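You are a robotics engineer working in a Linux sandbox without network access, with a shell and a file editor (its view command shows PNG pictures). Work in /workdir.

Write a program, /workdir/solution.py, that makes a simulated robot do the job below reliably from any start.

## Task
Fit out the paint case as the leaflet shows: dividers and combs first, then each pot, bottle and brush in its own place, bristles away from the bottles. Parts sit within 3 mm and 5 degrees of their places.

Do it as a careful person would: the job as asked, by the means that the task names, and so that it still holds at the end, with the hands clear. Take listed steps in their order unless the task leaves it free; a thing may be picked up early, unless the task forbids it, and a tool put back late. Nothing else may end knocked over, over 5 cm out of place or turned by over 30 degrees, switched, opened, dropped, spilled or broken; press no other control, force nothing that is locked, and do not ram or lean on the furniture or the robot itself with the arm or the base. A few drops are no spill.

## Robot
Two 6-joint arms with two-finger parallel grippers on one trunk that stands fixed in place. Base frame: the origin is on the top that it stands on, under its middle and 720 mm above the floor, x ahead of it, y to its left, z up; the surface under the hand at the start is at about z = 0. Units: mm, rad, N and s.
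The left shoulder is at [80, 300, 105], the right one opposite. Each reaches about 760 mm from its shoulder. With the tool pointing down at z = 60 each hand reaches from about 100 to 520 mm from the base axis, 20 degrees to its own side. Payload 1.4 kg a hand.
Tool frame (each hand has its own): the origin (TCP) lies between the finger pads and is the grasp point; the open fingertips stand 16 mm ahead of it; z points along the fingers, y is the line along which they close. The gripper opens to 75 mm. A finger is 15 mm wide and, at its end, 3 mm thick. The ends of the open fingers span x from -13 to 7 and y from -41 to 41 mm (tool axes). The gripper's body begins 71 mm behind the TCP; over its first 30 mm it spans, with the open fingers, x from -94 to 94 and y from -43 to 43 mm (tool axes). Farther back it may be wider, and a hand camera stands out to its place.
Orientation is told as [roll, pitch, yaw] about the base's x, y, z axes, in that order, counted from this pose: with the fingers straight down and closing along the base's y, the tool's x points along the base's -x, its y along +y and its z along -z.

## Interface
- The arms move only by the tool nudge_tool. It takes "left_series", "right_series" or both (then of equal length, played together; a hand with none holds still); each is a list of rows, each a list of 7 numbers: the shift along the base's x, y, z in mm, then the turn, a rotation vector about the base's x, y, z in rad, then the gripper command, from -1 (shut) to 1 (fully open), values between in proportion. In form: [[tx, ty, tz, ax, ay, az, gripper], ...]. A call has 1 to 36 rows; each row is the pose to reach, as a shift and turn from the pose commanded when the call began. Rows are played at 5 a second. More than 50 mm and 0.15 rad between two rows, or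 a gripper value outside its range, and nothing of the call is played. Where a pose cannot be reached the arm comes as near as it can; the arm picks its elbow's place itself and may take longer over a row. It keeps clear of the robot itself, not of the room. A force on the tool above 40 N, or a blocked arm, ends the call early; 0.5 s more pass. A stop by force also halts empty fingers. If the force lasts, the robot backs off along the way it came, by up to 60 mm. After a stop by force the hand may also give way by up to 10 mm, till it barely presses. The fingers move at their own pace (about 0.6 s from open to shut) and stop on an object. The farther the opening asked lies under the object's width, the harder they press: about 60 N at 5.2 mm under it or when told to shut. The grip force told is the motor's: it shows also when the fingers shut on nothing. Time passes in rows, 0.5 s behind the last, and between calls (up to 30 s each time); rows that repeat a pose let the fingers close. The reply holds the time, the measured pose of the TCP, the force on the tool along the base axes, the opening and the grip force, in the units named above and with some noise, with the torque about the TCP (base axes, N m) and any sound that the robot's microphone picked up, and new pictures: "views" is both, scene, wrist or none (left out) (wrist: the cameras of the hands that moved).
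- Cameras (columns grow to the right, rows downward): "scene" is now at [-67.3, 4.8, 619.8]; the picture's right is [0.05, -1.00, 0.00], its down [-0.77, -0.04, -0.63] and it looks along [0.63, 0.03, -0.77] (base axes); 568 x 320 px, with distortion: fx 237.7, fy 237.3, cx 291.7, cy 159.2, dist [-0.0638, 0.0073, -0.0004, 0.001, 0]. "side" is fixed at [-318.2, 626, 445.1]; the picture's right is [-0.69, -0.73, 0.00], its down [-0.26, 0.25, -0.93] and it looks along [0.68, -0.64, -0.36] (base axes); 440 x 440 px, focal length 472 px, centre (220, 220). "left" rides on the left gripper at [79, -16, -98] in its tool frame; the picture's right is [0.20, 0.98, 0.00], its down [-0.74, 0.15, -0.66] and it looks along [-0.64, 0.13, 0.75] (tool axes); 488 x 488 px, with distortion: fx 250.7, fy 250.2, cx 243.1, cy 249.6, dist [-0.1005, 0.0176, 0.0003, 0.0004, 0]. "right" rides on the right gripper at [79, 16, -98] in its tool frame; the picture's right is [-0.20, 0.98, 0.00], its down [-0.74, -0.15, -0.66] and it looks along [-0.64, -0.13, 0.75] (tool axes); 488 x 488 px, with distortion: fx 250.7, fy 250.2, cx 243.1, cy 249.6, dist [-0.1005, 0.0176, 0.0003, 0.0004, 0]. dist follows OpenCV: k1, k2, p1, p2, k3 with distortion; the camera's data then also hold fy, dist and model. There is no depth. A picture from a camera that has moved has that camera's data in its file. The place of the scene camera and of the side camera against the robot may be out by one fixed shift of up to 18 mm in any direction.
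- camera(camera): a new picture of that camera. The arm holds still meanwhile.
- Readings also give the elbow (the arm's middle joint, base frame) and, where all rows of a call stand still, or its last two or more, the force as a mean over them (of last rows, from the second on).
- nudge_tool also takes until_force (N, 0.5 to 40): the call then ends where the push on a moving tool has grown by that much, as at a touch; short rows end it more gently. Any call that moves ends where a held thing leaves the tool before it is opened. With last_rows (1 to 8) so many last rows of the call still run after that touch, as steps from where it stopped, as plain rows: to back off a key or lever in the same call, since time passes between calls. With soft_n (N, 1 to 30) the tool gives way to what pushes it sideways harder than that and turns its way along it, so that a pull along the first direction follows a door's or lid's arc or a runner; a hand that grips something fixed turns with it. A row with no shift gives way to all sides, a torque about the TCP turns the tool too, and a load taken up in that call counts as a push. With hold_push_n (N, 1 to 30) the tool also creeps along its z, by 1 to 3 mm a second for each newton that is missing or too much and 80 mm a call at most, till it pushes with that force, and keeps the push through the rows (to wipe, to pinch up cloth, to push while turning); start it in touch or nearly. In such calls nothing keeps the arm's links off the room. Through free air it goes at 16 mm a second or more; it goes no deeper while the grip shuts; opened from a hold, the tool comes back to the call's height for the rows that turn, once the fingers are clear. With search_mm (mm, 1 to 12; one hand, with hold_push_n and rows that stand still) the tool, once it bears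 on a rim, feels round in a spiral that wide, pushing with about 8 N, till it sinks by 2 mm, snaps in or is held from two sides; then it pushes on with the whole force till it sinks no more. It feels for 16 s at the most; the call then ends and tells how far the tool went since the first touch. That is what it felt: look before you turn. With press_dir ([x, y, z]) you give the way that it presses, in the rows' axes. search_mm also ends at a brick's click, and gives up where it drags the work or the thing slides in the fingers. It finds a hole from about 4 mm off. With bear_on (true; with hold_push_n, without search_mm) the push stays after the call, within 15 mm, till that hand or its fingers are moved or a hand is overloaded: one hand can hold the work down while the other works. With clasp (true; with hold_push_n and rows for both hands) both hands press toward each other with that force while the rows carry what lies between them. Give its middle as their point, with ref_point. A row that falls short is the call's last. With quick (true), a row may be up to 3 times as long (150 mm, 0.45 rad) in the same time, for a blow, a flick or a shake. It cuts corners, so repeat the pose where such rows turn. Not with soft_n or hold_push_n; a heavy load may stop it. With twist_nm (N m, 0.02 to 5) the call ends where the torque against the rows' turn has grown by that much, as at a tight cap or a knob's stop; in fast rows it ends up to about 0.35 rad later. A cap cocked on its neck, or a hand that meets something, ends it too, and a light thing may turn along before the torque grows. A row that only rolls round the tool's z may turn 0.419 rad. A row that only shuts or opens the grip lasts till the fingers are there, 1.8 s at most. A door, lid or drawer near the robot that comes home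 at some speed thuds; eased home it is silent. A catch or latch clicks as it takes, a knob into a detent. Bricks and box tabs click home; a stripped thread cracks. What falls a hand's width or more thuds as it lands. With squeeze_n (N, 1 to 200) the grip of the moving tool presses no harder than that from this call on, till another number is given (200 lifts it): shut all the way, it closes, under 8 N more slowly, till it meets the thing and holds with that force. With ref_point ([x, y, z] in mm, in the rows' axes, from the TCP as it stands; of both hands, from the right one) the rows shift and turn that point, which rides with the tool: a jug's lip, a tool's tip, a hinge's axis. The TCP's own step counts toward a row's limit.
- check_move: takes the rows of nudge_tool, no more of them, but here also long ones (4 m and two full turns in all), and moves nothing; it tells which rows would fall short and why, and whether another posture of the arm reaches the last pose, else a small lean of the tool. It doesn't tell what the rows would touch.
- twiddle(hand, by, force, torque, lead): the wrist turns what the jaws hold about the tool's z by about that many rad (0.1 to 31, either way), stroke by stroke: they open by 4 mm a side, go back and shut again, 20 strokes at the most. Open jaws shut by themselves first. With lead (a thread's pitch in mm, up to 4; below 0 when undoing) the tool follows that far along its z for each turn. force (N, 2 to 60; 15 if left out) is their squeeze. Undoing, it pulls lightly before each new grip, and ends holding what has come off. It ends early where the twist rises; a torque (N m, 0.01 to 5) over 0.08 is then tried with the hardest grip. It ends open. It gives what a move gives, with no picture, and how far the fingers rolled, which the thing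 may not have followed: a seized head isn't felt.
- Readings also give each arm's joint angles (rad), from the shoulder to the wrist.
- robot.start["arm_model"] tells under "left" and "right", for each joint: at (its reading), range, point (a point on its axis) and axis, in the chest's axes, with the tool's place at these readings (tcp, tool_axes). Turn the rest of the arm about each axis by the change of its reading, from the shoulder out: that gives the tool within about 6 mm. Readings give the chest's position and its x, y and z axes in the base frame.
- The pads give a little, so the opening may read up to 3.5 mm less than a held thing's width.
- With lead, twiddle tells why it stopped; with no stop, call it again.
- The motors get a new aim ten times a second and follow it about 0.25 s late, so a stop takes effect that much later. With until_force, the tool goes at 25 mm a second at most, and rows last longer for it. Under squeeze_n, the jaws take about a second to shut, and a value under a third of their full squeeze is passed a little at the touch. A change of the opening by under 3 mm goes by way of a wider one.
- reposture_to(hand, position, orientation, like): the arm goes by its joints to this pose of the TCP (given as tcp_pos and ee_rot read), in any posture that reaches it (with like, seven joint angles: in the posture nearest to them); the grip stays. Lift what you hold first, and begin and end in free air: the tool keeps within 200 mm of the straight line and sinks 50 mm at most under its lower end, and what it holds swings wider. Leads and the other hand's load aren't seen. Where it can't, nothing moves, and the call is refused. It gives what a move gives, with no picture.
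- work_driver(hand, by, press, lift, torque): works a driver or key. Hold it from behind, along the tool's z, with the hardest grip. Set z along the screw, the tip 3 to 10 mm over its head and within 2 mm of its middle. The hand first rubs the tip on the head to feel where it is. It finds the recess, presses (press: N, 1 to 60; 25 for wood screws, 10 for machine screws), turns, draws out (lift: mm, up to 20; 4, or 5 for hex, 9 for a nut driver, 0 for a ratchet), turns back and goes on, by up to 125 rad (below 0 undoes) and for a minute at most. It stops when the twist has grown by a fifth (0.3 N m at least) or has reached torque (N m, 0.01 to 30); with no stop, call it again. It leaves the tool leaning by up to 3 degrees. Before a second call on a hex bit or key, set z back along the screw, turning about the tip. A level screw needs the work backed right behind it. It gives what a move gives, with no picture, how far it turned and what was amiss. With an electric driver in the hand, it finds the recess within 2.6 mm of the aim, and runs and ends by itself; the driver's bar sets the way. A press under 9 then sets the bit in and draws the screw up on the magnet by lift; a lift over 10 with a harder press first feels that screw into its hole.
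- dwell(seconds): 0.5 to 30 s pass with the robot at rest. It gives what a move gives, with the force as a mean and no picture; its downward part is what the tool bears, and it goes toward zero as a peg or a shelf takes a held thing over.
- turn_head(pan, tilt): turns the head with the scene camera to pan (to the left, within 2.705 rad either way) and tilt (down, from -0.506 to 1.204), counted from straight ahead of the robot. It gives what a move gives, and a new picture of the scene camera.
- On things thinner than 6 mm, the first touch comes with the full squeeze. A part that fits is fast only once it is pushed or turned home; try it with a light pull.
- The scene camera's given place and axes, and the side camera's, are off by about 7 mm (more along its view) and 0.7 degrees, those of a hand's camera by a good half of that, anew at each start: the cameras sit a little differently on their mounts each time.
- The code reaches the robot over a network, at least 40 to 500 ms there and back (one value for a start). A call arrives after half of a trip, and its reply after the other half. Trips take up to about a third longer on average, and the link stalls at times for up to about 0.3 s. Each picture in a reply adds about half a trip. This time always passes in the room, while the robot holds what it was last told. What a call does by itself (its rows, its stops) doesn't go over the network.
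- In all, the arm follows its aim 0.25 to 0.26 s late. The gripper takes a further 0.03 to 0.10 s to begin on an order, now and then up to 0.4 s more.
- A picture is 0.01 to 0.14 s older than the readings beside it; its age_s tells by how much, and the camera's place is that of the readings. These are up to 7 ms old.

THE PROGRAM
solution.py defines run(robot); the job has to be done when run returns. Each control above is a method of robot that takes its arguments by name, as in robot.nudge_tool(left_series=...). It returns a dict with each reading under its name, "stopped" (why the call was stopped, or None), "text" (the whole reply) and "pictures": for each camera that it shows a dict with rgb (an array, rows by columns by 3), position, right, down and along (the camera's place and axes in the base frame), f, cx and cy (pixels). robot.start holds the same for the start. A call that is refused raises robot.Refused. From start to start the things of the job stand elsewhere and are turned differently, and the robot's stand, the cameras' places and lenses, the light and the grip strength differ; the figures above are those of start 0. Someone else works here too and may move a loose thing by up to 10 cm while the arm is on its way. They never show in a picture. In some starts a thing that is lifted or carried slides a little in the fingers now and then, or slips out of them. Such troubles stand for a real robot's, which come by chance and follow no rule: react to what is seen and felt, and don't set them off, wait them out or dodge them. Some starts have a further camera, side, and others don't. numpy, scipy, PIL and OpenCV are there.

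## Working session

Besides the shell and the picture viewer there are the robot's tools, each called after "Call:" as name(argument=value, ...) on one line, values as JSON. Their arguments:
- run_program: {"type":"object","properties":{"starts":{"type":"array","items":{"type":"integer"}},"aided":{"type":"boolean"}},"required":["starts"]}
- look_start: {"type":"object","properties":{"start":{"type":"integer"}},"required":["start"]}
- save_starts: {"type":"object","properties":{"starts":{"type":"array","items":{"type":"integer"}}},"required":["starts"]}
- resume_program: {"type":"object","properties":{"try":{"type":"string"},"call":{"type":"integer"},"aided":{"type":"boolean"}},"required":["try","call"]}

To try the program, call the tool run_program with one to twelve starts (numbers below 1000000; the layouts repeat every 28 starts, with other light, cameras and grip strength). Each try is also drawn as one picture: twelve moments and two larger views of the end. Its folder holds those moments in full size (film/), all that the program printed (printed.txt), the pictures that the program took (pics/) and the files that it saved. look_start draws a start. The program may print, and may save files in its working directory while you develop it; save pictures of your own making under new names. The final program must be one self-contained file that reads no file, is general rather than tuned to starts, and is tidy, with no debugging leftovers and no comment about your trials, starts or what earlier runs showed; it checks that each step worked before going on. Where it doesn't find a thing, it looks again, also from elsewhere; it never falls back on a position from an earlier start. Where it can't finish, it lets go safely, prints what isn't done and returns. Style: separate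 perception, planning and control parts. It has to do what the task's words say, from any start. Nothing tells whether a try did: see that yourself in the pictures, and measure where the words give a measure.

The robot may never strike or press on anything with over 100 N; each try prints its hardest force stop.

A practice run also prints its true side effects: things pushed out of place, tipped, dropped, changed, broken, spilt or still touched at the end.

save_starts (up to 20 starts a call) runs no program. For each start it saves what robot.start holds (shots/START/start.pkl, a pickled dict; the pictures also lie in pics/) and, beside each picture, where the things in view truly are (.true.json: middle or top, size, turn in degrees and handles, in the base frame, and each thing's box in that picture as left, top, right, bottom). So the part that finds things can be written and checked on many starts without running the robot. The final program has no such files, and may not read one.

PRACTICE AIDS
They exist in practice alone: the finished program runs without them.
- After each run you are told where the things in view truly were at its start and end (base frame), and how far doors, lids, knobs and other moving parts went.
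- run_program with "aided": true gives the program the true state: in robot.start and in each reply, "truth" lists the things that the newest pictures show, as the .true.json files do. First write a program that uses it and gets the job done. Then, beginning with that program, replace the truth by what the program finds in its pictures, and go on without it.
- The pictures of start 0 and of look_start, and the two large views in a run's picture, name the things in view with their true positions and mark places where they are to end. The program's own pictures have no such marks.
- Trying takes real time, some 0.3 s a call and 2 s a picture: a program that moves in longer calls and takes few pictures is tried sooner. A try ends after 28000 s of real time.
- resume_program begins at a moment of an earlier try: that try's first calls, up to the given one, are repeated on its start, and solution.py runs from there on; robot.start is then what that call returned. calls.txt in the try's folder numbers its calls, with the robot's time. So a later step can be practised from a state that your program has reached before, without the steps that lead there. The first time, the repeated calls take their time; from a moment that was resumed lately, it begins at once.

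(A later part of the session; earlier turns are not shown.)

```bash
cd /workdir && wc -l src/* && cat src/10* src/20* src/30*
```

```text
  179 src/10_geometry.py
  158 src/20_shapes.py
  153 src/30_models.py
  183 src/40_view.py
  192 src/45_locate.py
   69 src/50_calibration.py
  109 src/55_world.py
  296 src/60_planning.py
  136 src/70_control.py
  348 src/80_job.py
 1823 total
"""Fits out the paint case: dividers, combs, pots, bottles and brushes.

Parts of the program:
  geometry    frames, the arm's kinematics and the shapes of the things
  perception  finds the things in pictures and calibrates the arms on the case
  planning    chooses hands, grips, viewpoints and clear paths
  control     moves the arms, grips, and feels the parts into their places
  job         the order of work, its checks and its second attempts

Units are mm, rad and N. Poses are 4 x 4 matrices. The case's frame has its origin
under its middle, x towards its back wall and y to the left.
"""
import collections
import itertools

import cv2
import numpy as np
from scipy.optimize import least_squares
from scipy.spatial import ConvexHull, cKDTree
from scipy.spatial.transform import Rotation

# =============================================================================
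# Geometry: frames
# =============================================================================

X, Y, Z = np.eye(3)
RANDOM = np.random.default_rng(0)


def rot(vector):
    """The rotation matrix of a rotation vector."""
    return cv2.Rodrigues(np.asarray(vector, float))[0]


def rotvec(matrix):
    return Rotation.from_matrix(matrix[:3, :3]).as_rotvec()


def frame(position=(0, 0, 0), rotation=np.eye(3)):
    pose = np.eye(4)
    pose[:3, :3], pose[:3, 3] = rotation, position
    return pose


def planar(x, y, yaw=0.0, z=0.0):
    return frame((x, y, z), rot(yaw * Z))


def heading(pose):
    return np.arctan2(pose[1, 0] - pose[0, 1], pose[0, 0] + pose[1, 1])


def inverse(pose):
    return frame(-pose[:3, :3].T @ pose[:3, 3], pose[:3, :3].T)


def apply(pose, points):
    return np.asarray(points) @ pose[:3, :3].T + pose[:3, 3]


def twist(motion, pivot=(0, 0, 0)):
    """A shift motion[:3] and a turn motion[3:] about the pivot."""
    turn = rot(motion[3:])
    return frame(np.add(pivot, motion[:3]) - turn @ pivot, turn)


def difference(a, b):
    """Shift and rotation vector that lead from pose a to pose b."""
    return np.r_[b[:3, 3] - a[:3, 3], rotvec(b[:3, :3] @ a[:3, :3].T)]


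def between(a, b, share):
    return twist(difference(a, b) * share, a[:3, 3]) @ a


def raised(pose, height):
    return frame(height * Z) @ pose


def levelled(pose, height):
    return planar(*pose[:2, 3], heading(pose), height)


def norm(vectors):
    return np.sqrt(np.square(vectors).sum(-1))


def unit(vectors):
    return vectors / np.maximum(norm(vectors), 1e-9)[..., None]


def grid(*axes):
    return np.stack(np.meshgrid(*axes, indexing="ij"), -1).reshape(-1, len(axes)).astype(float)


def circle(count, phase=0.0):
    angles = phase + np.arange(count) * 2 * np.pi / count
    return np.c_[np.cos(angles), np.sin(angles), np.zeros(count)]


def spread(a, b, spacing):
    """Evenly spaced points on the line from a to b, short of its ends."""
    a, b = np.asarray(a, float), np.asarray(b, float)
    count = max(1, int(norm(b - a) / spacing))
    return a + (b - a) * ((np.arange(count) + 0.5) / count)[:, None]


# =============================================================================
# Geometry: the arms (the right one mirrors the left one)
# =============================================================================

HANDS = ("left", "right")
MIRROR = {"left": np.eye(4), "right": np.diag([1.0, -1, 1, 1])}
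ARM_BASE = np.array([60.0, 300, 105])
SHOULDER_OUT, UPPER_ARM, FOREARM, ELBOW_BEND, WRIST_LINK = 20.0, 264.0, 252.3, 0.24, 74.0
TCP_FROM_WRIST = np.array([44.0, 0, 166.3])
JOINT_RANGE = np.array([[-2.583, 3.019], [-1.536, 2.059], [0.3, 3.054],
                        [-1.536, 1.536], [0.035, 3.107], [-2.059, 2.059]])
JOINT_STIFFNESS = np.array([80.0, 80, 80, 10, 10, 10]) * 1000  # N mm / rad
JOINT_PLAY = np.array([4, 9, 5, 4.5, 5.5, 5.5]) / 1000  # how far friction lets a joint trail its aim
HOME = np.array([0, 0.45, 1.29, 1.41, np.pi / 2, 0])
FULL_OPENING = 75.0
POINTING_DOWN = np.diag([-1.0, 1, -1])
CAMERA_MOUNT = {"left": frame((78.62, -16.31, -97.6), rot((-0.5995, -0.4881, 1.3036))),
                "right": frame((78.62, 16.31, -97.6), rot((-0.5149, -0.6325, 1.6899)))}


def chain(q, hand):
    """The tool's pose, and a point on each joint's axis."""
    swing = rot(-q[0] * Z)
    pitch = np.cumsum(q[1:4]) - (0, ELBOW_BEND, 0)
    links = np.c_[np.sin(pitch), np.zeros(3), np.cos(pitch)] * [[UPPER_ARM], [FOREARM], [WRIST_LINK]]
    joints = ARM_BASE + np.cumsum(np.vstack([0 * X, SHOULDER_OUT * X, links, 0 * X]), 0) @ swing.T
    turn = swing @ rot(pitch[2] * Y) @ rot((np.pi / 2 - q[4]) * X) @ rot(-q[5] * Z)
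    mirror = MIRROR[hand]
    return mirror @ frame(joints[5] + turn @ TCP_FROM_WRIST, turn) @ mirror, apply(mirror, joints)


def forward(q, hand):
    return chain(q, hand)[0]


def jacobian(q, hand, point):
    """The motion of the tool about a point in its frame, for each joint."""
    here = forward(q, hand) @ frame(point)
    return np.array([difference(here, forward(q + 1e-4 * e, hand) @ frame(point)) for e in np.eye(6)]).T / 1e-4


def joint_angles(pose, hand):
    """The elbow-up posture for a tool pose, or None beyond the arm's length."""
    pose = MIRROR[hand] @ pose @ MIRROR[hand]
    across, along = pose[:3, 0], pose[:3, 2]
    wrist = pose[:3, 3] - pose[:3, :3] @ TCP_FROM_WRIST - ARM_BASE
    azimuth = np.arctan2(wrist[1], wrist[0])
    outward = np.array([np.cos(azimuth), np.sin(azimuth), 0])
    sideways = np.array([-outward[1], outward[0], 0])
    pitch = np.arctan2(along @ outward, along[2]) % (2 * np.pi)
    front = np.sin(pitch) * Z - np.cos(pitch) * outward
    u = wrist @ outward - SHOULDER_OUT - WRIST_LINK * np.sin(pitch)
    v = wrist[2] - WRIST_LINK * np.cos(pitch)
    cosine = (u * u + v * v - UPPER_ARM ** 2 - FOREARM ** 2) / (2 * UPPER_ARM * FOREARM)
    if abs(cosine) >= 1:
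        return None
    bend = np.arccos(cosine)
    shoulder = np.arctan2(u, v) - np.arctan2(FOREARM * np.sin(bend), UPPER_ARM + FOREARM * cosine)
    elbow = bend + ELBOW_BEND
    return np.array([-azimuth, shoulder, elbow, pitch - shoulder - elbow,
                     np.arccos(np.clip(-along @ sideways, -1, 1)),
                     np.arctan2(-pose[:3, 1] @ front, -across @ front)])


def joint_margin(q):
    return -1.0 if q is None else min((q - JOINT_RANGE[:, 0]).min(), (JOINT_RANGE[:, 1] - q).min())


def hand_pose(position, yaw=0.0, lean=0.0, roll=0.0):
    """A pose with the fingers down, leaning towards the direction yaw."""
    return frame(position, rot(yaw * Z) @ rot(-lean * Y) @ rot(roll * X) @ POINTING_DOWN)


# =============================================================================
# Geometry: shapes
# =============================================================================

class Solid:
    """A union of convex pieces, each given by its corners."""

    def __init__(self, corner_sets):
        self.corner_sets = [np.asarray(corners, float) for corners in corner_sets]
        faces = [np.unique(ConvexHull(corners).equations.round(6), axis=0) for corners in self.corner_sets]
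        most = max(map(len, faces))
        self.planes = np.array([np.resize(planes, (most, 4)) for planes in faces])
        self.corners = np.vstack(self.corner_sets)
        low, high = self.corners.min(0), self.corners.max(0)
        self.middle, self.size = (low + high) / 2, high - low
        self.radius = norm(self.size) / 2
        self.paint = {}

    def painted(self, rule):
        """Colours the surface: rule is a colour's name, or gives one for each point (x, y, z)."""
        points = self.cloud(np.clip(self.radius / 12, 4, 20))
        names = np.array([rule if isinstance(rule, str) else rule(*point) for point in points])
        self.paint = {name: points[names == name] for name in dict.fromkeys(names) if name}
        return self

    def distance(self, points):
        """Distance from the surface, negative inside; it errs on the short side."""
        levels = self.planes[..., :3] @ points.T + self.planes[..., 3:]
        return levels.max(1).min(0)

    def hides(self, eye, points, grow=-0.05):
        """Whether the solid, grown by so much, lies between the eye and each point."""
        rays, centre = points - eye, self.middle - eye
        hidden = centre @ centre - (rays @ centre) ** 2 / (rays * rays).sum(1) < (self.radius + 2 * grow + 1) ** 2
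        if hidden.any():
            rate = self.planes[..., :3] @ rays[hidden].T
            room = grow - self.planes[..., :3] @ eye - self.planes[..., 3]
            reach = room[..., None] / np.where(np.abs(rate) < 1e-9, 1e-9, rate)
            enter = np.where(rate <= -1e-9, reach, -np.inf).max(1)
            leave = np.where(rate > -1e-9, reach, np.inf).min(1)
            hidden[hidden] = ((enter < leave) & (enter < 1) & (leave > 0)).any(0)
        return hidden

    def cloud(self, spacing):
        """Points that cover the edges and faces."""
        points = []
        for corners in self.corner_sets:
            for a, b, c in corners[ConvexHull(corners).simplices]:
                steps = int(max(norm(b - a), norm(c - a), norm(c - b)) / spacing * 1.5) + 1
                weights = grid(*[np.linspace(0, 1, steps + 1)] * 2)
                points.append(a + weights[weights.sum(1) < 1.001] @ (b - a, c - a))
        points = np.vstack(points)
        points = np.vstack([self.corners, points[RANDOM.permutation(len(points))]])
        return points[np.unique(np.floor((points - self.middle) / spacing), axis=0, return_index=True)[1]]


class Blocks(Solid):
    """Boxes with boxes cut out of them, each as ((x0, x1), (y0, y1), (z0, z1))."""

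    def __init__(self, boxes, cuts=(), rings=(), spacing=3.0):
        boxes, cuts = (np.array(b, float).reshape(-1, 3, 2) for b in (boxes, cuts))
        self.marks = [np.unique(np.r_[boxes[:, axis].ravel(), cuts[:, axis].ravel()]) for axis in range(3)]
        self.filled = np.zeros([len(marks) + 1 for marks in self.marks], bool)
        for group, value in ((boxes, True), (cuts, False)):
            for box in group:
                self.filled[tuple(slice(*(np.searchsorted(m, span) + 1)) for m, span in zip(self.marks, box))] = value
        super().__init__([grid(*box) for box in self._pieces()])
        rows = [(point, unit(b - a)) for a, b in self._edges() for point in spread(a, b, spacing)]
        for x, y, z, radius in rings:
            rows += [((x, y, z) + radius * out, np.cross(Z, out)) for out in circle(36)]
        self.edge_points, self.edge_directions = np.array(rows).transpose(1, 0, 2)

    def _pieces(self):
        left = self.filled.copy()
        while left.any():
            low = np.array(np.unravel_index(left.argmax(), left.shape))
            high = low + 1
            for step in np.eye(3, dtype=int):
                while self.filled[tuple(map(slice, low, high + step))].all():
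                    high = high + step
            left[tuple(map(slice, low, high))] = False
            yield [(marks[a - 1], marks[b - 1]) for marks, a, b in zip(self.marks, low, high)]

    def _edges(self):
        """The two ends of each edge: an odd number of the four cells round it is filled."""
        for a in range(3):
            b, c = (a + 1) % 3, (a + 2) % 3
            cells = self.filled.transpose(a, b, c)
            odd = cells[:, :-1, :-1] ^ cells[:, 1:, :-1] ^ cells[:, :-1, 1:] ^ cells[:, 1:, 1:]
            for j, k in np.ndindex(odd.shape[1:]):
                for ends in self.marks[a][np.flatnonzero(np.diff(odd[:, j, k]))].reshape(-1, 2):
                    edge = np.zeros((2, 3))
                    edge[:, a], edge[:, b], edge[:, c] = ends, self.marks[b][j], self.marks[c][k]
                    yield edge

    def edges(self, eye):
        """Points and directions of the edges that the eye sees."""
        seen = ~self.hides(eye, self.edge_points)
        return self.edge_points[seen], self.edge_directions[seen]


class Turned(Solid):
    """A body of revolution, from convex runs of (radius, height), with the rings that show on it.

    Its axis is z, turned by the given rotation.
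    """

    def __init__(self, runs, rings, turn=np.eye(3), spacing=2.5):
        super().__init__([np.vstack([r * circle(16) + z * Z for r, z in run]) @ turn.T for run in runs])
        self.runs, self.turn, self.spacing = runs, turn, spacing
        outward = [circle(max(16, int(2 * np.pi * radius / spacing))) for radius, _ in rings]
        self.ring_points = np.vstack([radius * out + z * Z for (radius, z), out in zip(rings, outward)])
        self.ring_directions = np.cross(Z, np.vstack(outward))

    def edges(self, eye):
        points, directions = [self.ring_points], [self.ring_directions]
        x, y, height = eye @ self.turn
        for run in self.runs:
            for (r0, z0), (r1, z1) in zip(run, run[1:]):
                cosine = (r0 + (r1 - r0) / (z1 - z0) * (height - z0)) / max(np.hypot(x, y), 1e-6)
                for side in (-1, 1) if abs(cosine) < 1 else ():
                    out = circle(1, np.arctan2(y, x) + side * np.arccos(cosine))[0]
                    a, b = r0 * out + z0 * Z, r1 * out + z1 * Z
                    points.append(spread(a, b, self.spacing))
                    directions.append(np.tile(unit(b - a), (len(points[-1]), 1)))
        points, directions = np.vstack(points) @ self.turn.T, np.vstack(directions) @ self.turn.T
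        seen = ~self.hides(eye, points)
        return points[seen], directions[seen]


class Group:
    """Several shapes, each with its pose, taken as one."""

    def __init__(self, members):
        self.members = members
        self.corner_sets = [apply(pose, corners) for shape, pose in members for corners in shape.corner_sets]
        low, high = np.vstack(self.corner_sets).min(0), np.vstack(self.corner_sets).max(0)
        self.middle, self.size, self.radius = (low + high) / 2, high - low, norm(high - low) / 2
        self.paint = {}
        for shape, pose in members:
            for name, points in shape.paint.items():
                self.paint[name] = np.vstack([self.paint.get(name, np.zeros((0, 3))), apply(pose, points)])

    def hides(self, eye, points, grow=-0.05):
        hidden = np.zeros(len(points), bool)
        for shape, pose in self.members:
            back = inverse(pose)
            hidden[~hidden] = shape.hides(apply(back, eye), apply(back, points[~hidden]), grow)
        return hidden

    def edges(self, eye):
        found = [(pose, *shape.edges(apply(inverse(pose), eye))) for shape, pose in self.members]
        points = np.vstack([apply(pose, own) for pose, own, _ in found])
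        directions = np.vstack([own @ pose[:3, :3].T for pose, _, own in found])
        seen = ~self.hides(eye, points)
        return points[seen], directions[seen]


# =============================================================================
# Geometry: the things of the job, and the robot's bulk
# =============================================================================

ANY = (-200, 200)
RIM, FLOOR, GROOVE_FLOOR, BLOCK_TOP = 44.0, 12.0, 5.0, 30.0
LONG_SLOT = 36.8
CROSS_SLOTS = (90, 45, 0, -45, -90)
GROOVES = (60, -35)
POT_CELLS = {"red": 113.6, "orange": 67.5, "yellow": 22.5, "green": -22.5, "blue": -67.5, "purple": -113.6}
BOTTLE_HOLES = {"brown": -8.1, "oil": -59.1}
BRUSH_NOTCHES = {"black": 3, "blue": -21, "green": -45, "red": -69}


def about(middle, width):
    return middle - width / 2, middle + width / 2


def post(*levels):
    """An upright convex body from (x, y, z, radius) levels."""
    return np.vstack([(x, y, z) + radius * circle(12) for x, y, z, radius in levels])


CASE = Blocks([[(-95, 95), (-145, 145), (0, RIM)]],
              [[(-85, 85), (-88, 135), (FLOOR, 60)], [(17.8, 85), (-135, 135), (FLOOR, 60)],
               [(-85, 85), (-135, 135), (BLOCK_TOP, 60)], [about(LONG_SLOT, 5.8), (-139.4, 139.4), (FLOOR, 60)],
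               *[[(17.8, 89.4), about(y, 5.8), (FLOOR, 60)] for y in CROSS_SLOTS],
               *[[(-81.4, 15.4), about(y, 12.8), (GROOVE_FLOOR, 60)] for y in GROOVES]],
              [(x, -111, BLOCK_TOP, 16.6) for x in BOTTLE_HOLES.values()]).painted("red wood")
LONG_DIVIDER = Blocks([[(-139, 139), (-2.5, 2.5), (0, 30)]],
                      [[about(x, 5.8), ANY, (14.6, 60)] for x in CROSS_SLOTS]).painted("pale wood")
SHORT_DIVIDER = Blocks([[(-33.5, 33.5), (-2.5, 2.5), (0, 30)]],
                       [[about(-18.5, 5.8), ANY, (-9, 15.4)]], spacing=2).painted("pale wood")
COMB = Blocks([[(-48, 48), (-6, 6), (0, 30)]],
              [[about(x, 11), ANY, (21, 60)] for x in (-36, -12, 12, 36)], spacing=2.5).painted("dark wood")
STAND = Blocks([[(-30, 30), (-16, 16), (0, 13.5)]], [[ANY, (-3.4, 3.4), (5, 60)]]).painted("pale wood")
RACK_SLOTS = (72, 36, 0, -36, -72)
RACK = Blocks([[(-32, 32), (-84, 84), (0, 13.5)]],
              [[ANY, about(y, 6.8), (5, 60)] for y in RACK_SLOTS]).painted("wood")
BRUSH_SLOTS = (-54, -18, 18, 54)
BRUSH_RACK = Blocks([[(-58.3, 41.5), (-68, 68), (0, 5)], *[[about(x, 10), (-68, 68), (0, 20)] for x in (-53.3, 36.5)]],
                    [[ANY, about(y, 10), (15.6, 60)] for y in BRUSH_SLOTS]).painted("wood")


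def pot_shape(colour):
    shape = Turned([[(18, 0), (18, 56)]], [(18, 0), (18, 43), (18, 56), (15, 56)])
    return shape.painted(lambda x, y, z: colour if z < 42 or np.hypot(x, y) < 14 else "black" if z > 44 else "")


def bottle_shape(colour, cap):
    shape = Turned([[(16, 0), (16, 50), (7.6, 60)], [(10.4, 60), (10.4, 74)]], [(15.3, 0), (10.4, 60), (10.3, 74)])
    return shape.painted(lambda x, y, z: cap if z > 61 else colour if z < 52 else "")


def brush_shape(colour=""):
    """Its axis is x, with the bristles towards +x."""
    neck = {"red": 1.4, "blue": 3.4, "black": 4.1}.get(colour, 2.8)
    shape = Turned([[(1.8, -95), (4.4, -70), (4.4, 44), (neck, 70)], [(neck, 70), (neck + 1, 78), (0.4, 95)]],
                   [(1.8, -95), (4.4, 44), (neck, 70)], turn=rot(np.pi / 2 * Y))
    return shape.painted(lambda x, y, z: colour if x < 42 else "pale wood" if 72 < x < 88 else "")


def leaflet_shape():
    """The leaning sheet, with the origin under the middle of its foot."""
    sheet = Blocks([[(0, 1.5), (-210, 210), (0, 297)]], spacing=8).painted("white")
    return Group([(sheet, frame(rotation=rot(0.436 * Y)))])


LEAFLET = leaflet_shape()
LEAFLET_ROOM = Solid([[(x, y, z) for y in (-210, 210) for x, z in ((0, 0), (126, 270), (200, 0), (200, 270))]])

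FINGER_LEVELS = ((15.5, -4, 2.6), (-12, -26, 7.4), (-50, -48, 24), (-62, -52, 26))  # z, far x, thickness
FINGERS = {side: Solid([[(x, side * y, z) for z, far, thick in levels for x in (far, 7) for y in (0, thick)]
                        for levels in (FINGER_LEVELS[:2], FINGER_LEVELS[1:])]) for side in (-1, 1)}
PALM = Solid([grid((-90, 9), (-48, 48), (-60, -85)), post((-44, 0, -85, 34), (-44, 0, -195, 34))])
TRUNK = Solid([post((0, 0, 0, 52), (0, 0, 50, 52), (0, 0, 105, 36)), post((0, 0, 100, 24), (-130, 0, 560, 24)),
               *[post((60, y, 0, 38), (60, y, 60, 38)) for y in (-300, 300)],
               *[grid((24, 96), about(y, 202), (0, 3)) for y in (-300, 300)]])
WALL = Solid([grid((660, 900), (-900, 900), (0, 900))])
SHOULDER, SHOULDER_ROOM = ({hand: Solid([post((60, y, 45, 55 + gap), (60, y, 165 + gap, 60 + gap))])
                            for hand, y in zip(HANDS, (300, -300))} for gap in (0, 22))


def gripper_shape(opening):
    fingers = [(shape, frame(side * opening / 2 * Y)) for side, shape in FINGERS.items()]
    return Group([*fingers, (PALM, np.eye(4))])


def arm_shape(q, hand):
    tool, joints = chain(q, hand)
    ball = np.vstack([np.eye(3), -np.eye(3), unit(grid(*[(-1, 1)] * 3))])
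    ends = [*joints[:5], apply(tool, (-20, 0, -40))]
    return Solid([np.vstack([a + 48 * ball, b + 48 * ball]) for a, b in zip(ends, ends[1:])])


class Thing:
    """Something on the table. Its seat is its pose in its holder (a thing or an arm), or in the world."""

    def __init__(self, name, shape, turns=1, kind=""):
        self.name, self.shape, self.turns, self.kind = name, shape, turns, kind
        self.symmetries = [planar(0, 0, 2 * np.pi * k / turns) for k in range(turns)]
        if kind == "brush":
            self.symmetries = [frame(rotation=rot(roll * X)) for roll in (0, 0.2, -0.2, 0.4, -0.4)]
        self.holder = self.seat = None

    @property
    def known(self):
        return self.seat is not None and (self.holder is None or self.holder.known)

    @property
    def pose(self):
        return self.seat if self.holder is None else self.holder.pose @ self.seat

    def put(self, pose, holder=None):
        self.holder, self.seat = holder, pose if holder is None else inverse(holder.pose) @ pose


class Part(Thing):
    """A thing to be fitted.

    places: its pose in the case, or several to choose from. width: between the fingers.
    grips: the points at which it may be gripped, with their costs.
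    mouth: the height in the case of its origin as it begins to enter its place.
    """

    def __init__(self, name, kind, shape, places, turns, width, grips, mouth):
        super().__init__(name, shape, turns, kind)
        self.places, self.width, self.grips, self.mouth = places, width, grips, mouth
        self.round = turns > 2
        self.bulk = shape.cloud(8)
        self.rest = -shape.corners[:, 2].min()
        self.place, self.fitted = places[0], False


def leaflet_parts():
    """The parts in the order of the leaflet's steps."""
    across = np.pi / 2
    parts = [Part("long divider", "long", LONG_DIVIDER, [planar(LONG_SLOT, 0, across, FLOOR)], 2, 5,
                  {(x, 0, 28): 0.3 * (abs(x) > 45) for x in (-22.5, 22.5, -67.5, 67.5)}, RIM)]
    parts += [Part(f"short divider {k + 1}", "short", SHORT_DIVIDER,
                   [planar(LONG_SLOT + 18.5, y, 0, FLOOR) for y in CROSS_SLOTS], 1, 5, {(3, 0, 29): 0}, RIM)
              for k in range(5)]
    parts += [Part(f"comb {k + 1}", "comb", COMB, [planar(-33, y, 0, GROOVE_FLOOR) for y in GROOVES], 2, 12,
                   {(0, 0, 26): 0}, FLOOR) for k in range(2)]
    parts += [Part(f"{colour} pot", "pot", pot_shape(colour), [planar(62.1, y, 0, FLOOR)], 24, 36, {(0, 0, 56): 0}, RIM)
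              for colour, y in POT_CELLS.items()]
    parts += [Part(f"{colour} bottle", "bottle", bottle_shape(colour, cap), [planar(x, -111, 0, FLOOR)], 24, 32,
                   {(0, 0, 50): 0}, BLOCK_TOP) for (colour, x), cap in zip(BOTTLE_HOLES.items(), ("black", "white"))]
    parts += [Part(f"{colour} brush", "brush", brush_shape(colour), [planar(x, 23.5, across, 30.4)], 1, 8.8,
                   {(-10, 0, 8): 0, (14, 0, 8): 0.2, (-10, 0, 13): 2.5}, 37.0) for colour, x in BRUSH_NOTCHES.items()]
    return parts
```

```bash
cd /workdir && cat src/40* src/45*
```

```text
# =============================================================================
# Perception: pictures
# =============================================================================

# Hue (degrees), saturation and brightness ranges, with the table as grey of brightness 1.
COLOURS = {
    "red wood": ((9, 28), (0.15, 0.8), (0.35, 3.0)),
    "pale wood": ((25, 50), (0.18, 0.62), (0.45, 3.0)),
    "wood": ((16, 45), (0.2, 0.7), (0.5, 3.0)),
    "dark wood": ((-8, 34), (0.11, 0.75), (0.12, 0.9)),
    "red": ((-16, 10), (0.28, 1.1), (0.25, 3.0)),
    "orange": ((17, 35), (0.4, 1.1), (0.5, 3.0)),
    "yellow": ((40, 66), (0.32, 1.1), (0.4, 3.0)),
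    "green": ((85, 165), (0.18, 1.1), (0.2, 3.0)),
    "blue": ((205, 245), (0.26, 1.1), (0.25, 3.0)),
    "purple": ((258, 305), (0.2, 1.1), (0.25, 3.0)),
    "oil": ((32, 52), (0.33, 1.1), (0.45, 3.0)),
    "brown": ((-8, 34), (0.11, 1.1), (0.08, 0.9)),
    "black": (None, (-0.1, 0.3), (0.01, 0.66)),
    "white": (None, (-0.1, 0.24), (1.22, 9.0)),
    "grey": (None, (-0.1, 0.11), (0.62, 1.3)),
}
TABLE = grid(np.arange(0, 620, 12), np.arange(-700, 850, 12), [0])
LEVELS = 4
DIRECTIONS = 12


class View:
    """A picture, its camera, and the shapes (shape, pose) that stand in front of what is looked for."""

    def __init__(self, picture, pose, blinds=()):
        self.rgb, self.pose, self.blinds = picture["rgb"], pose, list(blinds)
        self.focal = np.array([picture["f"], picture.get("fy", picture["f"])])
        self.centre = np.array([picture["cx"], picture["cy"]])
        self.distortion = np.array(picture.get("dist", np.zeros(5)), float)
        self.size = np.array(self.rgb.shape[1::-1])
        self.tone = cv2.GaussianBlur(np.sqrt(self.rgb.astype(np.float32) + 8) * 16, (0, 0), 0.6)
        self.free = np.ones((1, *self.rgb.shape[:2]), np.uint8)
        self.maps = {}

    def cover(self, shape, pose):
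        """Rules out the pixels of a shape that is accounted for."""
        for corners in shape.corner_sets:
            pixels = self.project(apply(pose, (corners[:, None] + corners[::3]).reshape(-1, 3) / 2))
            pixels = np.vstack([pixels, self.project(apply(pose, corners))])
            if np.abs(pixels).max() < 1e4:
                outline = cv2.convexHull(np.rint(pixels).astype(np.int32))
                cv2.fillConvexPoly(self.free[0], outline, 0)
                cv2.polylines(self.free[0], [outline], True, 0, 2)

    @property
    def eye(self):
        return self.pose[:3, 3]

    def project(self, points):
        """Pixels of points; those outside the lens's field land far off the picture."""
        local = (points - self.eye) @ self.pose[:3, :3]
        depth = np.maximum(local[..., 2], 1e-3)
        x, y = local[..., 0] / depth, local[..., 1] / depth
        square = np.minimum(x * x + y * y, 3.5)
        k1, k2, p1, p2 = self.distortion[:4]
        gain = 1 + k1 * square + k2 * square * square
        near = square < 3.5
        bent = np.stack([x * gain + near * (2 * p1 * x * y + p2 * (square + 2 * x * x)),
                         y * gain + near * (2 * p2 * x * y + p1 * (square + 2 * y * y))], -1)
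        return np.clip(bent * self.focal + self.centre, -1e4, 1e4)

    def contains(self, pixels, border=3):
        return ((pixels > border) & (pixels < self.size - 1 - border)).all(-1)

    def sees(self, points):
        pixels = self.project(points)
        seen = self.contains(pixels) & (look_up(self.free, pixels) > 0)
        for shape, pose in self.blinds:
            back = inverse(pose)
            seen[seen] = ~shape.hides(apply(back, self.eye), apply(back, points[seen]), 2.0)
        return seen

    def normals(self, points, directions):
        """Pixels of edge points, the edges' normals there, and their length in pixels per mm."""
        pixels = self.project(points)
        along = (self.project(points + 0.05 * directions) - pixels) / 0.05
        return pixels, unit(along)[..., ::-1] * (1, -1), norm(along)

    def hsv(self):
        """Hue, saturation and brightness, balanced on the table's grey as it is lit around each pixel."""
        if "hsv" not in self.maps:
            smooth = cv2.GaussianBlur(self.rgb.astype(np.float32) + 1, (0, 0), 0.5)
            pixels = self.project(TABLE[self.sees(TABLE)])
            grey = look_up(smooth[None], pixels)
            plain = grey.min(1) > 0.8 * grey.max(1)
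            pixels, grey = pixels[plain], grey[plain]
            if len(grey) < 40:
                light = np.float32(125)
            else:
                cast = np.median(grey / grey.mean(1)[:, None], 0)
                light = (lighting(pixels, grey.mean(1), self.size)[..., None] * cast).astype(np.float32)
            self.maps["hsv"] = cv2.split(cv2.cvtColor(smooth / light, cv2.COLOR_RGB2HSV))
        return self.maps["hsv"]

    def colour(self, name, level=0):
        """How well each pixel has the colour, from 0 to 1; each level halves the sharpness."""
        if (name, level) not in self.maps:
            if level:
                match = cv2.GaussianBlur(self.colour(name, level - 1)[0], (0, 0), 0.9 * 2 ** (level - 1))
            else:
                (hue, saturation, value), (hues, saturations, values) = self.hsv(), COLOURS[name]
                match = within(saturation, saturations, 0.1) * within(np.log(value), np.log(values), 0.25)
                if hues:
                    match *= within((hue + 40) % 360 - 40, hues, 6)
            self.maps[name, level] = match.astype(np.float32)[None]
        return self.maps[name, level]

    def edges(self, level=0):
        """For each direction, how clearly each pixel shows an edge across it, from 0 to 1."""
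        if level not in self.maps:
            if level:
                wider = np.ones((2 ** (level - 1) + 1 | 1,) * 2)
                maps = [cv2.blur(cv2.dilate(layer, wider), (2 ** level + 1,) * 2) for layer in self.edges(level - 1)]
            else:
                gx, gy = (cv2.Sobel(self.tone, -1, *order) / 8 for order in ((1, 0), (0, 1)))
                xx, xy, yy = (gx * gx).mean(2), (gx * gy).mean(2), (gy * gy).mean(2)
                maps = []
                for c, s in circle(2 * DIRECTIONS)[:DIRECTIONS, :2].astype(np.float32):
                    across = np.maximum(xx * c * c + 2 * xy * c * s + yy * s * s, 0)
                    clear = np.maximum(np.sqrt(across) - 1.5 * np.sqrt(np.maximum(xx + yy - across, 0)) - 0.5, 0)
                    maps.append(cv2.GaussianBlur(clear / (clear + 4), (0, 0), 0.8))
            self.maps[level] = np.array(maps)
        return self.maps[level]


def lighting(pixels, brightness, size):
    """A smooth brightness over the whole picture that fits most of the samples."""
    def terms(at):
        x, y = (2 * at / size - 1).T
        return np.c_[np.ones(len(x)), x, y, x * x, x * y, y * y]

    known, level = terms(pixels), np.log(brightness / np.median(brightness))
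    fitted, stiffness = np.zeros(6), np.diag([0, 1, 1, 2, 2, 2])
    for _ in range(8):
        trust = 1 / (1 + ((level - known @ fitted) / 0.15) ** 2) ** 2
        fitted = np.linalg.solve((known.T * trust) @ known + stiffness, (known.T * trust) @ level)
    coarse = terms(grid(*[np.linspace(0, side, 24) for side in size])) @ fitted
    coarse = np.clip(coarse, *np.percentile(known @ fitted, (1, 99))).reshape(24, 24).T
    return cv2.resize(np.exp(coarse), tuple(size)) * np.median(brightness)


def within(values, span, softness):
    return np.clip(0.5 + np.minimum(values - span[0], span[1] - values) / softness, 0, 1)


def look_up(maps, pixels, layers=0):
    cells = np.clip(np.rint(pixels).astype(int), 0, np.array(maps.shape[2:0:-1]) - 1)
    return maps[layers, cells[..., 1], cells[..., 0]]


def sample(image, pixels):
    """The image at pixels given as rows x columns x 2."""
    return cv2.remap(image, pixels.astype(np.float32), None, cv2.INTER_LINEAR, borderMode=cv2.BORDER_REPLICATE)


def find_edges(image, pixels, normals, reach, rising=False):
    """Offset along each normal of the likeliest edge, and its strength (0 where there is none).

    With rising, only edges that get brighter along the normal count.
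    """
    step = 0.5 if reach <= 4 else 1.0
    offsets = np.arange(-reach - 2 * step, reach + 2.1 * step, step)
    line = pixels[:, None] + offsets[:, None] * normals[:, None]
    along = normals[:, None, ::-1] * (1, -1)
    profile = np.mean([sample(image, line + shift * along) for shift in (-1.5, 0, 1.5)], 0)
    slope = (profile[:, 2:] - profile[:, :-2]) / (2 * step)
    strength = np.sqrt((slope ** 2).mean(2))
    before, middle, after = strength[:, :-2], strength[:, 1:-1], strength[:, 2:]
    peak = (middle >= before) & (middle > after) & (middle > 1.5)
    if rising:
        peak &= slope[:, 1:-1].sum(2) > 0
    merit = peak * middle / (middle + 5) * np.exp(-0.5 * (offsets[2:-2] / (0.7 * reach)) ** 2)
    best = np.arange(len(pixels)), merit.argmax(1)
    a, b, c, found = before[best], middle[best], after[best], peak[best]
    return offsets[2:-2][best[1]] + found * step * 0.5 * (a - c) / np.minimum(a - 2 * b + c, -1e-6), b * found


# =============================================================================
# Perception: fitting shapes to pictures
# =============================================================================

Sighting = collections.namedtuple("Sighting", "pose edges colour score shown")
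NOTHING = Sighting(None, 0.0, 0.0, 0.0, 0.0)


def thinned(count, most):
    return RANDOM.permutation(count)[:most]


def visible_edges(view, shape, pose):
    """The shape's edge points and directions, in its own frame, that the view should show."""
    points, directions = shape.edges(apply(inverse(pose), view.eye))
    placed = apply(pose, points)
    length = view.normals(placed, directions @ pose[:3, :3].T)[2]
    keep = view.sees(placed) & (length * norm(placed - view.eye) > 0.2 * view.focal[0])
    return points[keep], directions[keep]


class Pattern:
    """What a view should show of a shape near a pose: edges, coloured points, and points just outside."""

    def __init__(self, view, shape, pose, most=120):
        self.view, self.pose, self.pivot = view, pose, shape.middle
        eye = apply(inverse(pose), view.eye)
        points, directions = visible_edges(view, shape, pose)
        beside = unit(np.cross(directions, points - eye)) * max(4, 2.5 * norm(shape.middle - eye) / view.focal[0])
        outside = np.vstack([points + beside, points - beside])
        outside = outside[~shape.hides(eye, 3 * outside - 2 * eye, 1.5) & view.sees(apply(pose, outside))]
        self.outside = outside[thinned(len(outside), most // 2)]
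        kept = thinned(len(points), most)
        self.points, self.directions = points[kept], directions[kept]
        facing = {name: own[~shape.hides(eye, own)] for name, own in shape.paint.items()}
        seen = {name: own[view.sees(apply(pose, own))] for name, own in facing.items()}
        total = sum(map(len, seen.values()))
        self.shown = total / max(1, sum(map(len, facing.values())))
        self.paint = {name: (len(own) / total, own[thinned(len(own), most // 2)])
                      for name, own in seen.items() if len(own)}
        self.enough = len(points) >= 12 and len(outside) > 0

    def score(self, motions, level):
        """Agreement of edges, of colours, and of the table around, for each motion of the shape in its own frame."""
        view = self.view
        turns = (self.pose[:3, :3] @ Rotation.from_rotvec(motions[:, 3:]).as_matrix()).transpose(0, 2, 1)
        origins = apply(self.pose, motions[:, None, :3] + self.pivot)

        def pixels(points):
            return view.project((points - self.pivot) @ turns + origins)

        def share(maps, at, layers=0):
            return (look_up(maps, at, layers) * view.contains(at, 0)).mean(1)

        at = pixels(self.points)
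        along = pixels(self.points + 0.1 * self.directions) - at
        layers = np.rint(np.arctan2(-along[..., 0], along[..., 1]) / np.pi * DIRECTIONS).astype(int) % DIRECTIONS
        around, colour = pixels(self.outside), np.zeros(len(motions))
        for name, (weight, points) in self.paint.items():
            maps = view.colour(name, level)
            colour += weight * (share(maps, pixels(points)) - 0.5 * share(maps, around))
        return share(view.edges(level), at, layers), colour, 0.3 * share(view.colour("grey", level), around)


def search(view, shape, pose, doubt, modes=6):
    """The likeliest few motions (own frame) of a shape whose pose is known to within doubt, best first."""
    pattern = Pattern(view, shape, pose)
    if not pattern.enough:
        return []
    pixels_per_mm = view.focal[0] / np.median(norm(apply(pose, pattern.points) - view.eye))
    lever = np.r_[np.ones(3), np.full(3, 0.6 * shape.radius)]
    blur = (doubt * lever).max() * pixels_per_mm

    def merit(steps, step):
        level = int(np.clip(np.log2(max(step * blur, 1) / 1.5), 0, LEVELS - 1))
        return sum(pattern.score(steps * doubt, level)) - 0.008 * (steps ** 2).sum(1)

    steps = 1.2 * RANDOM.normal(size=(int(np.clip(blur * 80, 200, 1500)), 6))
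    steps, best = steps[np.argsort(-merit(steps, 0.3))], []
    while len(steps) and len(best) < modes:
        best.append(steps[0])
        steps = steps[norm((steps - steps[0]) * doubt * lever) * pixels_per_mm > max(0.5 * blur, 3)]
    best, step = np.array(best), 0.45
    while True:
        stride = np.minimum(step * blur / pixels_per_mm / (doubt * lever), 0.6)
        tries = best[:, None] + stride * RANDOM.normal(size=(len(best), 90, 6)) * np.linspace(0, 1.2, 90)[:, None]
        merits = merit(tries.reshape(-1, 6), step).reshape(len(best), -1)
        order = np.argsort(-merits.max(1))[:max(2, len(best) - 1)]
        best, step = tries[np.arange(len(best)), merits.argmax(1)][order], step * 0.6
        if step * blur < 0.6:
            return best[:2] * doubt


def edge_step(view, placed, directions, reach, basis, rising=False):
    """How edge points move across the picture with a twist in the basis, how far they should, and their weights."""
    pixels, normals, _ = view.normals(placed, directions)
    offsets, strength = find_edges(view.tone, pixels, normals, reach, rising)
    slope = np.stack([((view.project(placed + 0.01 * axis) - pixels) * normals).sum(1) / 0.01
                      for axis in basis[:3, :3].T], 1)
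    rates = np.c_[slope, np.cross(apply(inverse(basis), placed), slope)]
    return rates, offsets, strength / (strength + 5) * view.contains(pixels)


def robust_step(rates, offsets, weights, motion, doubt, reach):
    """The change of a motion that fits the edges, with the motion's size held by its doubt."""
    step = np.zeros(len(motion))
    for scale in (0.7, 0.4, 0.3, 0.3):
        trust = weights / (1 + ((offsets - rates @ step) / max(0.6, reach * scale)) ** 2) ** 2
        step = np.linalg.solve((rates.T * trust) @ rates + np.diag(doubt ** -2.0),
                               (rates.T * trust) @ offsets - motion / doubt ** 2)
    return step


def fit(view, shape, pose, doubt, motion):
    """Draws the shape's edges onto the picture's, beginning with a motion from the pose."""
    for reaches in ((4, 3, 3), (2.5, 2, 2, 1.5)):
        points, directions = visible_edges(view, shape, pose @ twist(motion, shape.middle))
        if len(points) < 12:
            return NOTHING
        for reach in reaches:
            now = pose @ twist(motion, shape.middle)
            basis = frame(apply(now, shape.middle), pose[:3, :3])
            rates, offsets, weights = edge_step(view, apply(now, points), directions @ now[:3, :3].T, reach, basis)
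            motion = motion + robust_step(rates, offsets, weights, motion, doubt, reach)
    now = pose @ twist(motion, shape.middle)
    pattern = Pattern(view, shape, now, 400)
    if not pattern.enough:
        return NOTHING
    clear, colour, alone = np.ravel(pattern.score(np.zeros((1, 6)), 0))
    edges = np.mean((weights > 0) & (np.abs(offsets) < 1))
    score = clear + 0.5 * edges + colour + alone - 0.008 * ((motion / doubt) ** 2).sum() - 0.7 * (1 - pattern.shown)
    return Sighting(now, edges, colour, score, pattern.shown)


def locate(view, shape, pose, doubt):
    """The best sighting of a shape near a pose; doubt holds the six deviations in its own frame."""
    doubt = np.asarray(doubt, float)
    sightings = [fit(view, shape, pose, doubt, motion) for motion in search(view, shape, pose, doubt)]
    return best_of(sightings)


def best_of(sightings):
    return max([NOTHING, *sightings], key=lambda sighting: sighting.score)


def hunches(view, shape, height, turns, area, count=16):
    """Poses on the table, within an area ((x0, x1), (y0, y1)), where the shape's colour has its footprint."""
    cell = 4.0
    colour = max(shape.paint, key=lambda name: len(shape.paint[name]))
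    painted = shape.paint[colour]
    middle, tall = (painted.min(0) + painted.max(0)) / 2, np.ptp(painted[:, 2])
    xs, ys = (np.arange(*span, cell) for span in area)
    points = grid(xs, ys, [height + middle[2]])
    pixels, seen = view.project(points).reshape(len(xs), len(ys), 2), view.sees(points).reshape(len(xs), len(ys))
    match = seen * sample(view.colour(colour)[0], pixels)
    grey = np.where(seen, sample(view.colour("grey")[0], pixels), np.float32(0.5))
    smear = 10 + 0.4 * tall
    reach = int((norm(np.ptp(painted[:, :2], axis=0)) / 2 + smear + 14) / cell)
    around = grid(*[np.arange(-reach, reach + 1) * cell] * 2)
    footprint = cKDTree((painted - middle)[:, :2])
    yaws = np.arange(0, np.pi, np.clip(12 / shape.radius, 0.08, 0.3)) if turns <= 2 else np.zeros(1)
    scores = []
    for yaw in yaws:
        beyond = footprint.query(around @ rot(yaw * Z)[:2, :2])[0].reshape(2 * reach + 1, -1)
        inner, outer = (mask / mask.sum() for mask in (beyond < 7, (beyond > smear) & (beyond < smear + 14)))
        filled = cv2.filter2D(match, -1, inner - 0.5 * outer, borderType=cv2.BORDER_CONSTANT)
        scores.append(filled * np.maximum(0.1 + cv2.filter2D(grey, -1, outer - 0.4 * inner), 0.02))
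    scores, found = np.array(scores), []
    least = max(0.02, 0.2 * scores.max())
    while len(found) < count and scores.max() > least:
        k, i, j = np.unravel_index(scores.argmax(), scores.shape)
        found.append((xs[i], ys[j], yaws[k]))
        near = np.hypot(xs[:, None] - xs[i], ys - ys[j]) < max(25, 0.4 * shape.radius)
        scores[np.abs(np.sin(yaws - yaws[k])) < 0.45] *= ~near
    return [planar(x, y, yaw + flip, height) @ planar(*-middle[:2])
            for x, y, yaw in found for flip in ((0, np.pi) if turns == 1 else (0,))]


def hunt(view, shape, height, turns, area):
    """The best sighting of a shape that stands anywhere in an area of the table."""
    doubt = np.array([7, 7, 3, 0.008, 0.008, 0.1 if turns <= 2 else 0.001])

    def promise(pose):
        pattern = Pattern(view, shape, pose, 50)
        if not pattern.enough:
            return 0.0
        return sum(pattern.score(RANDOM.normal(size=(300, 6)) * doubt, 1)).max() + 0.7 * pattern.shown

    poses = sorted(hunches(view, shape, height, turns, area), key=promise, reverse=True)
    return best_of([locate(view, shape, pose, doubt) for pose in poses[:4]])
```

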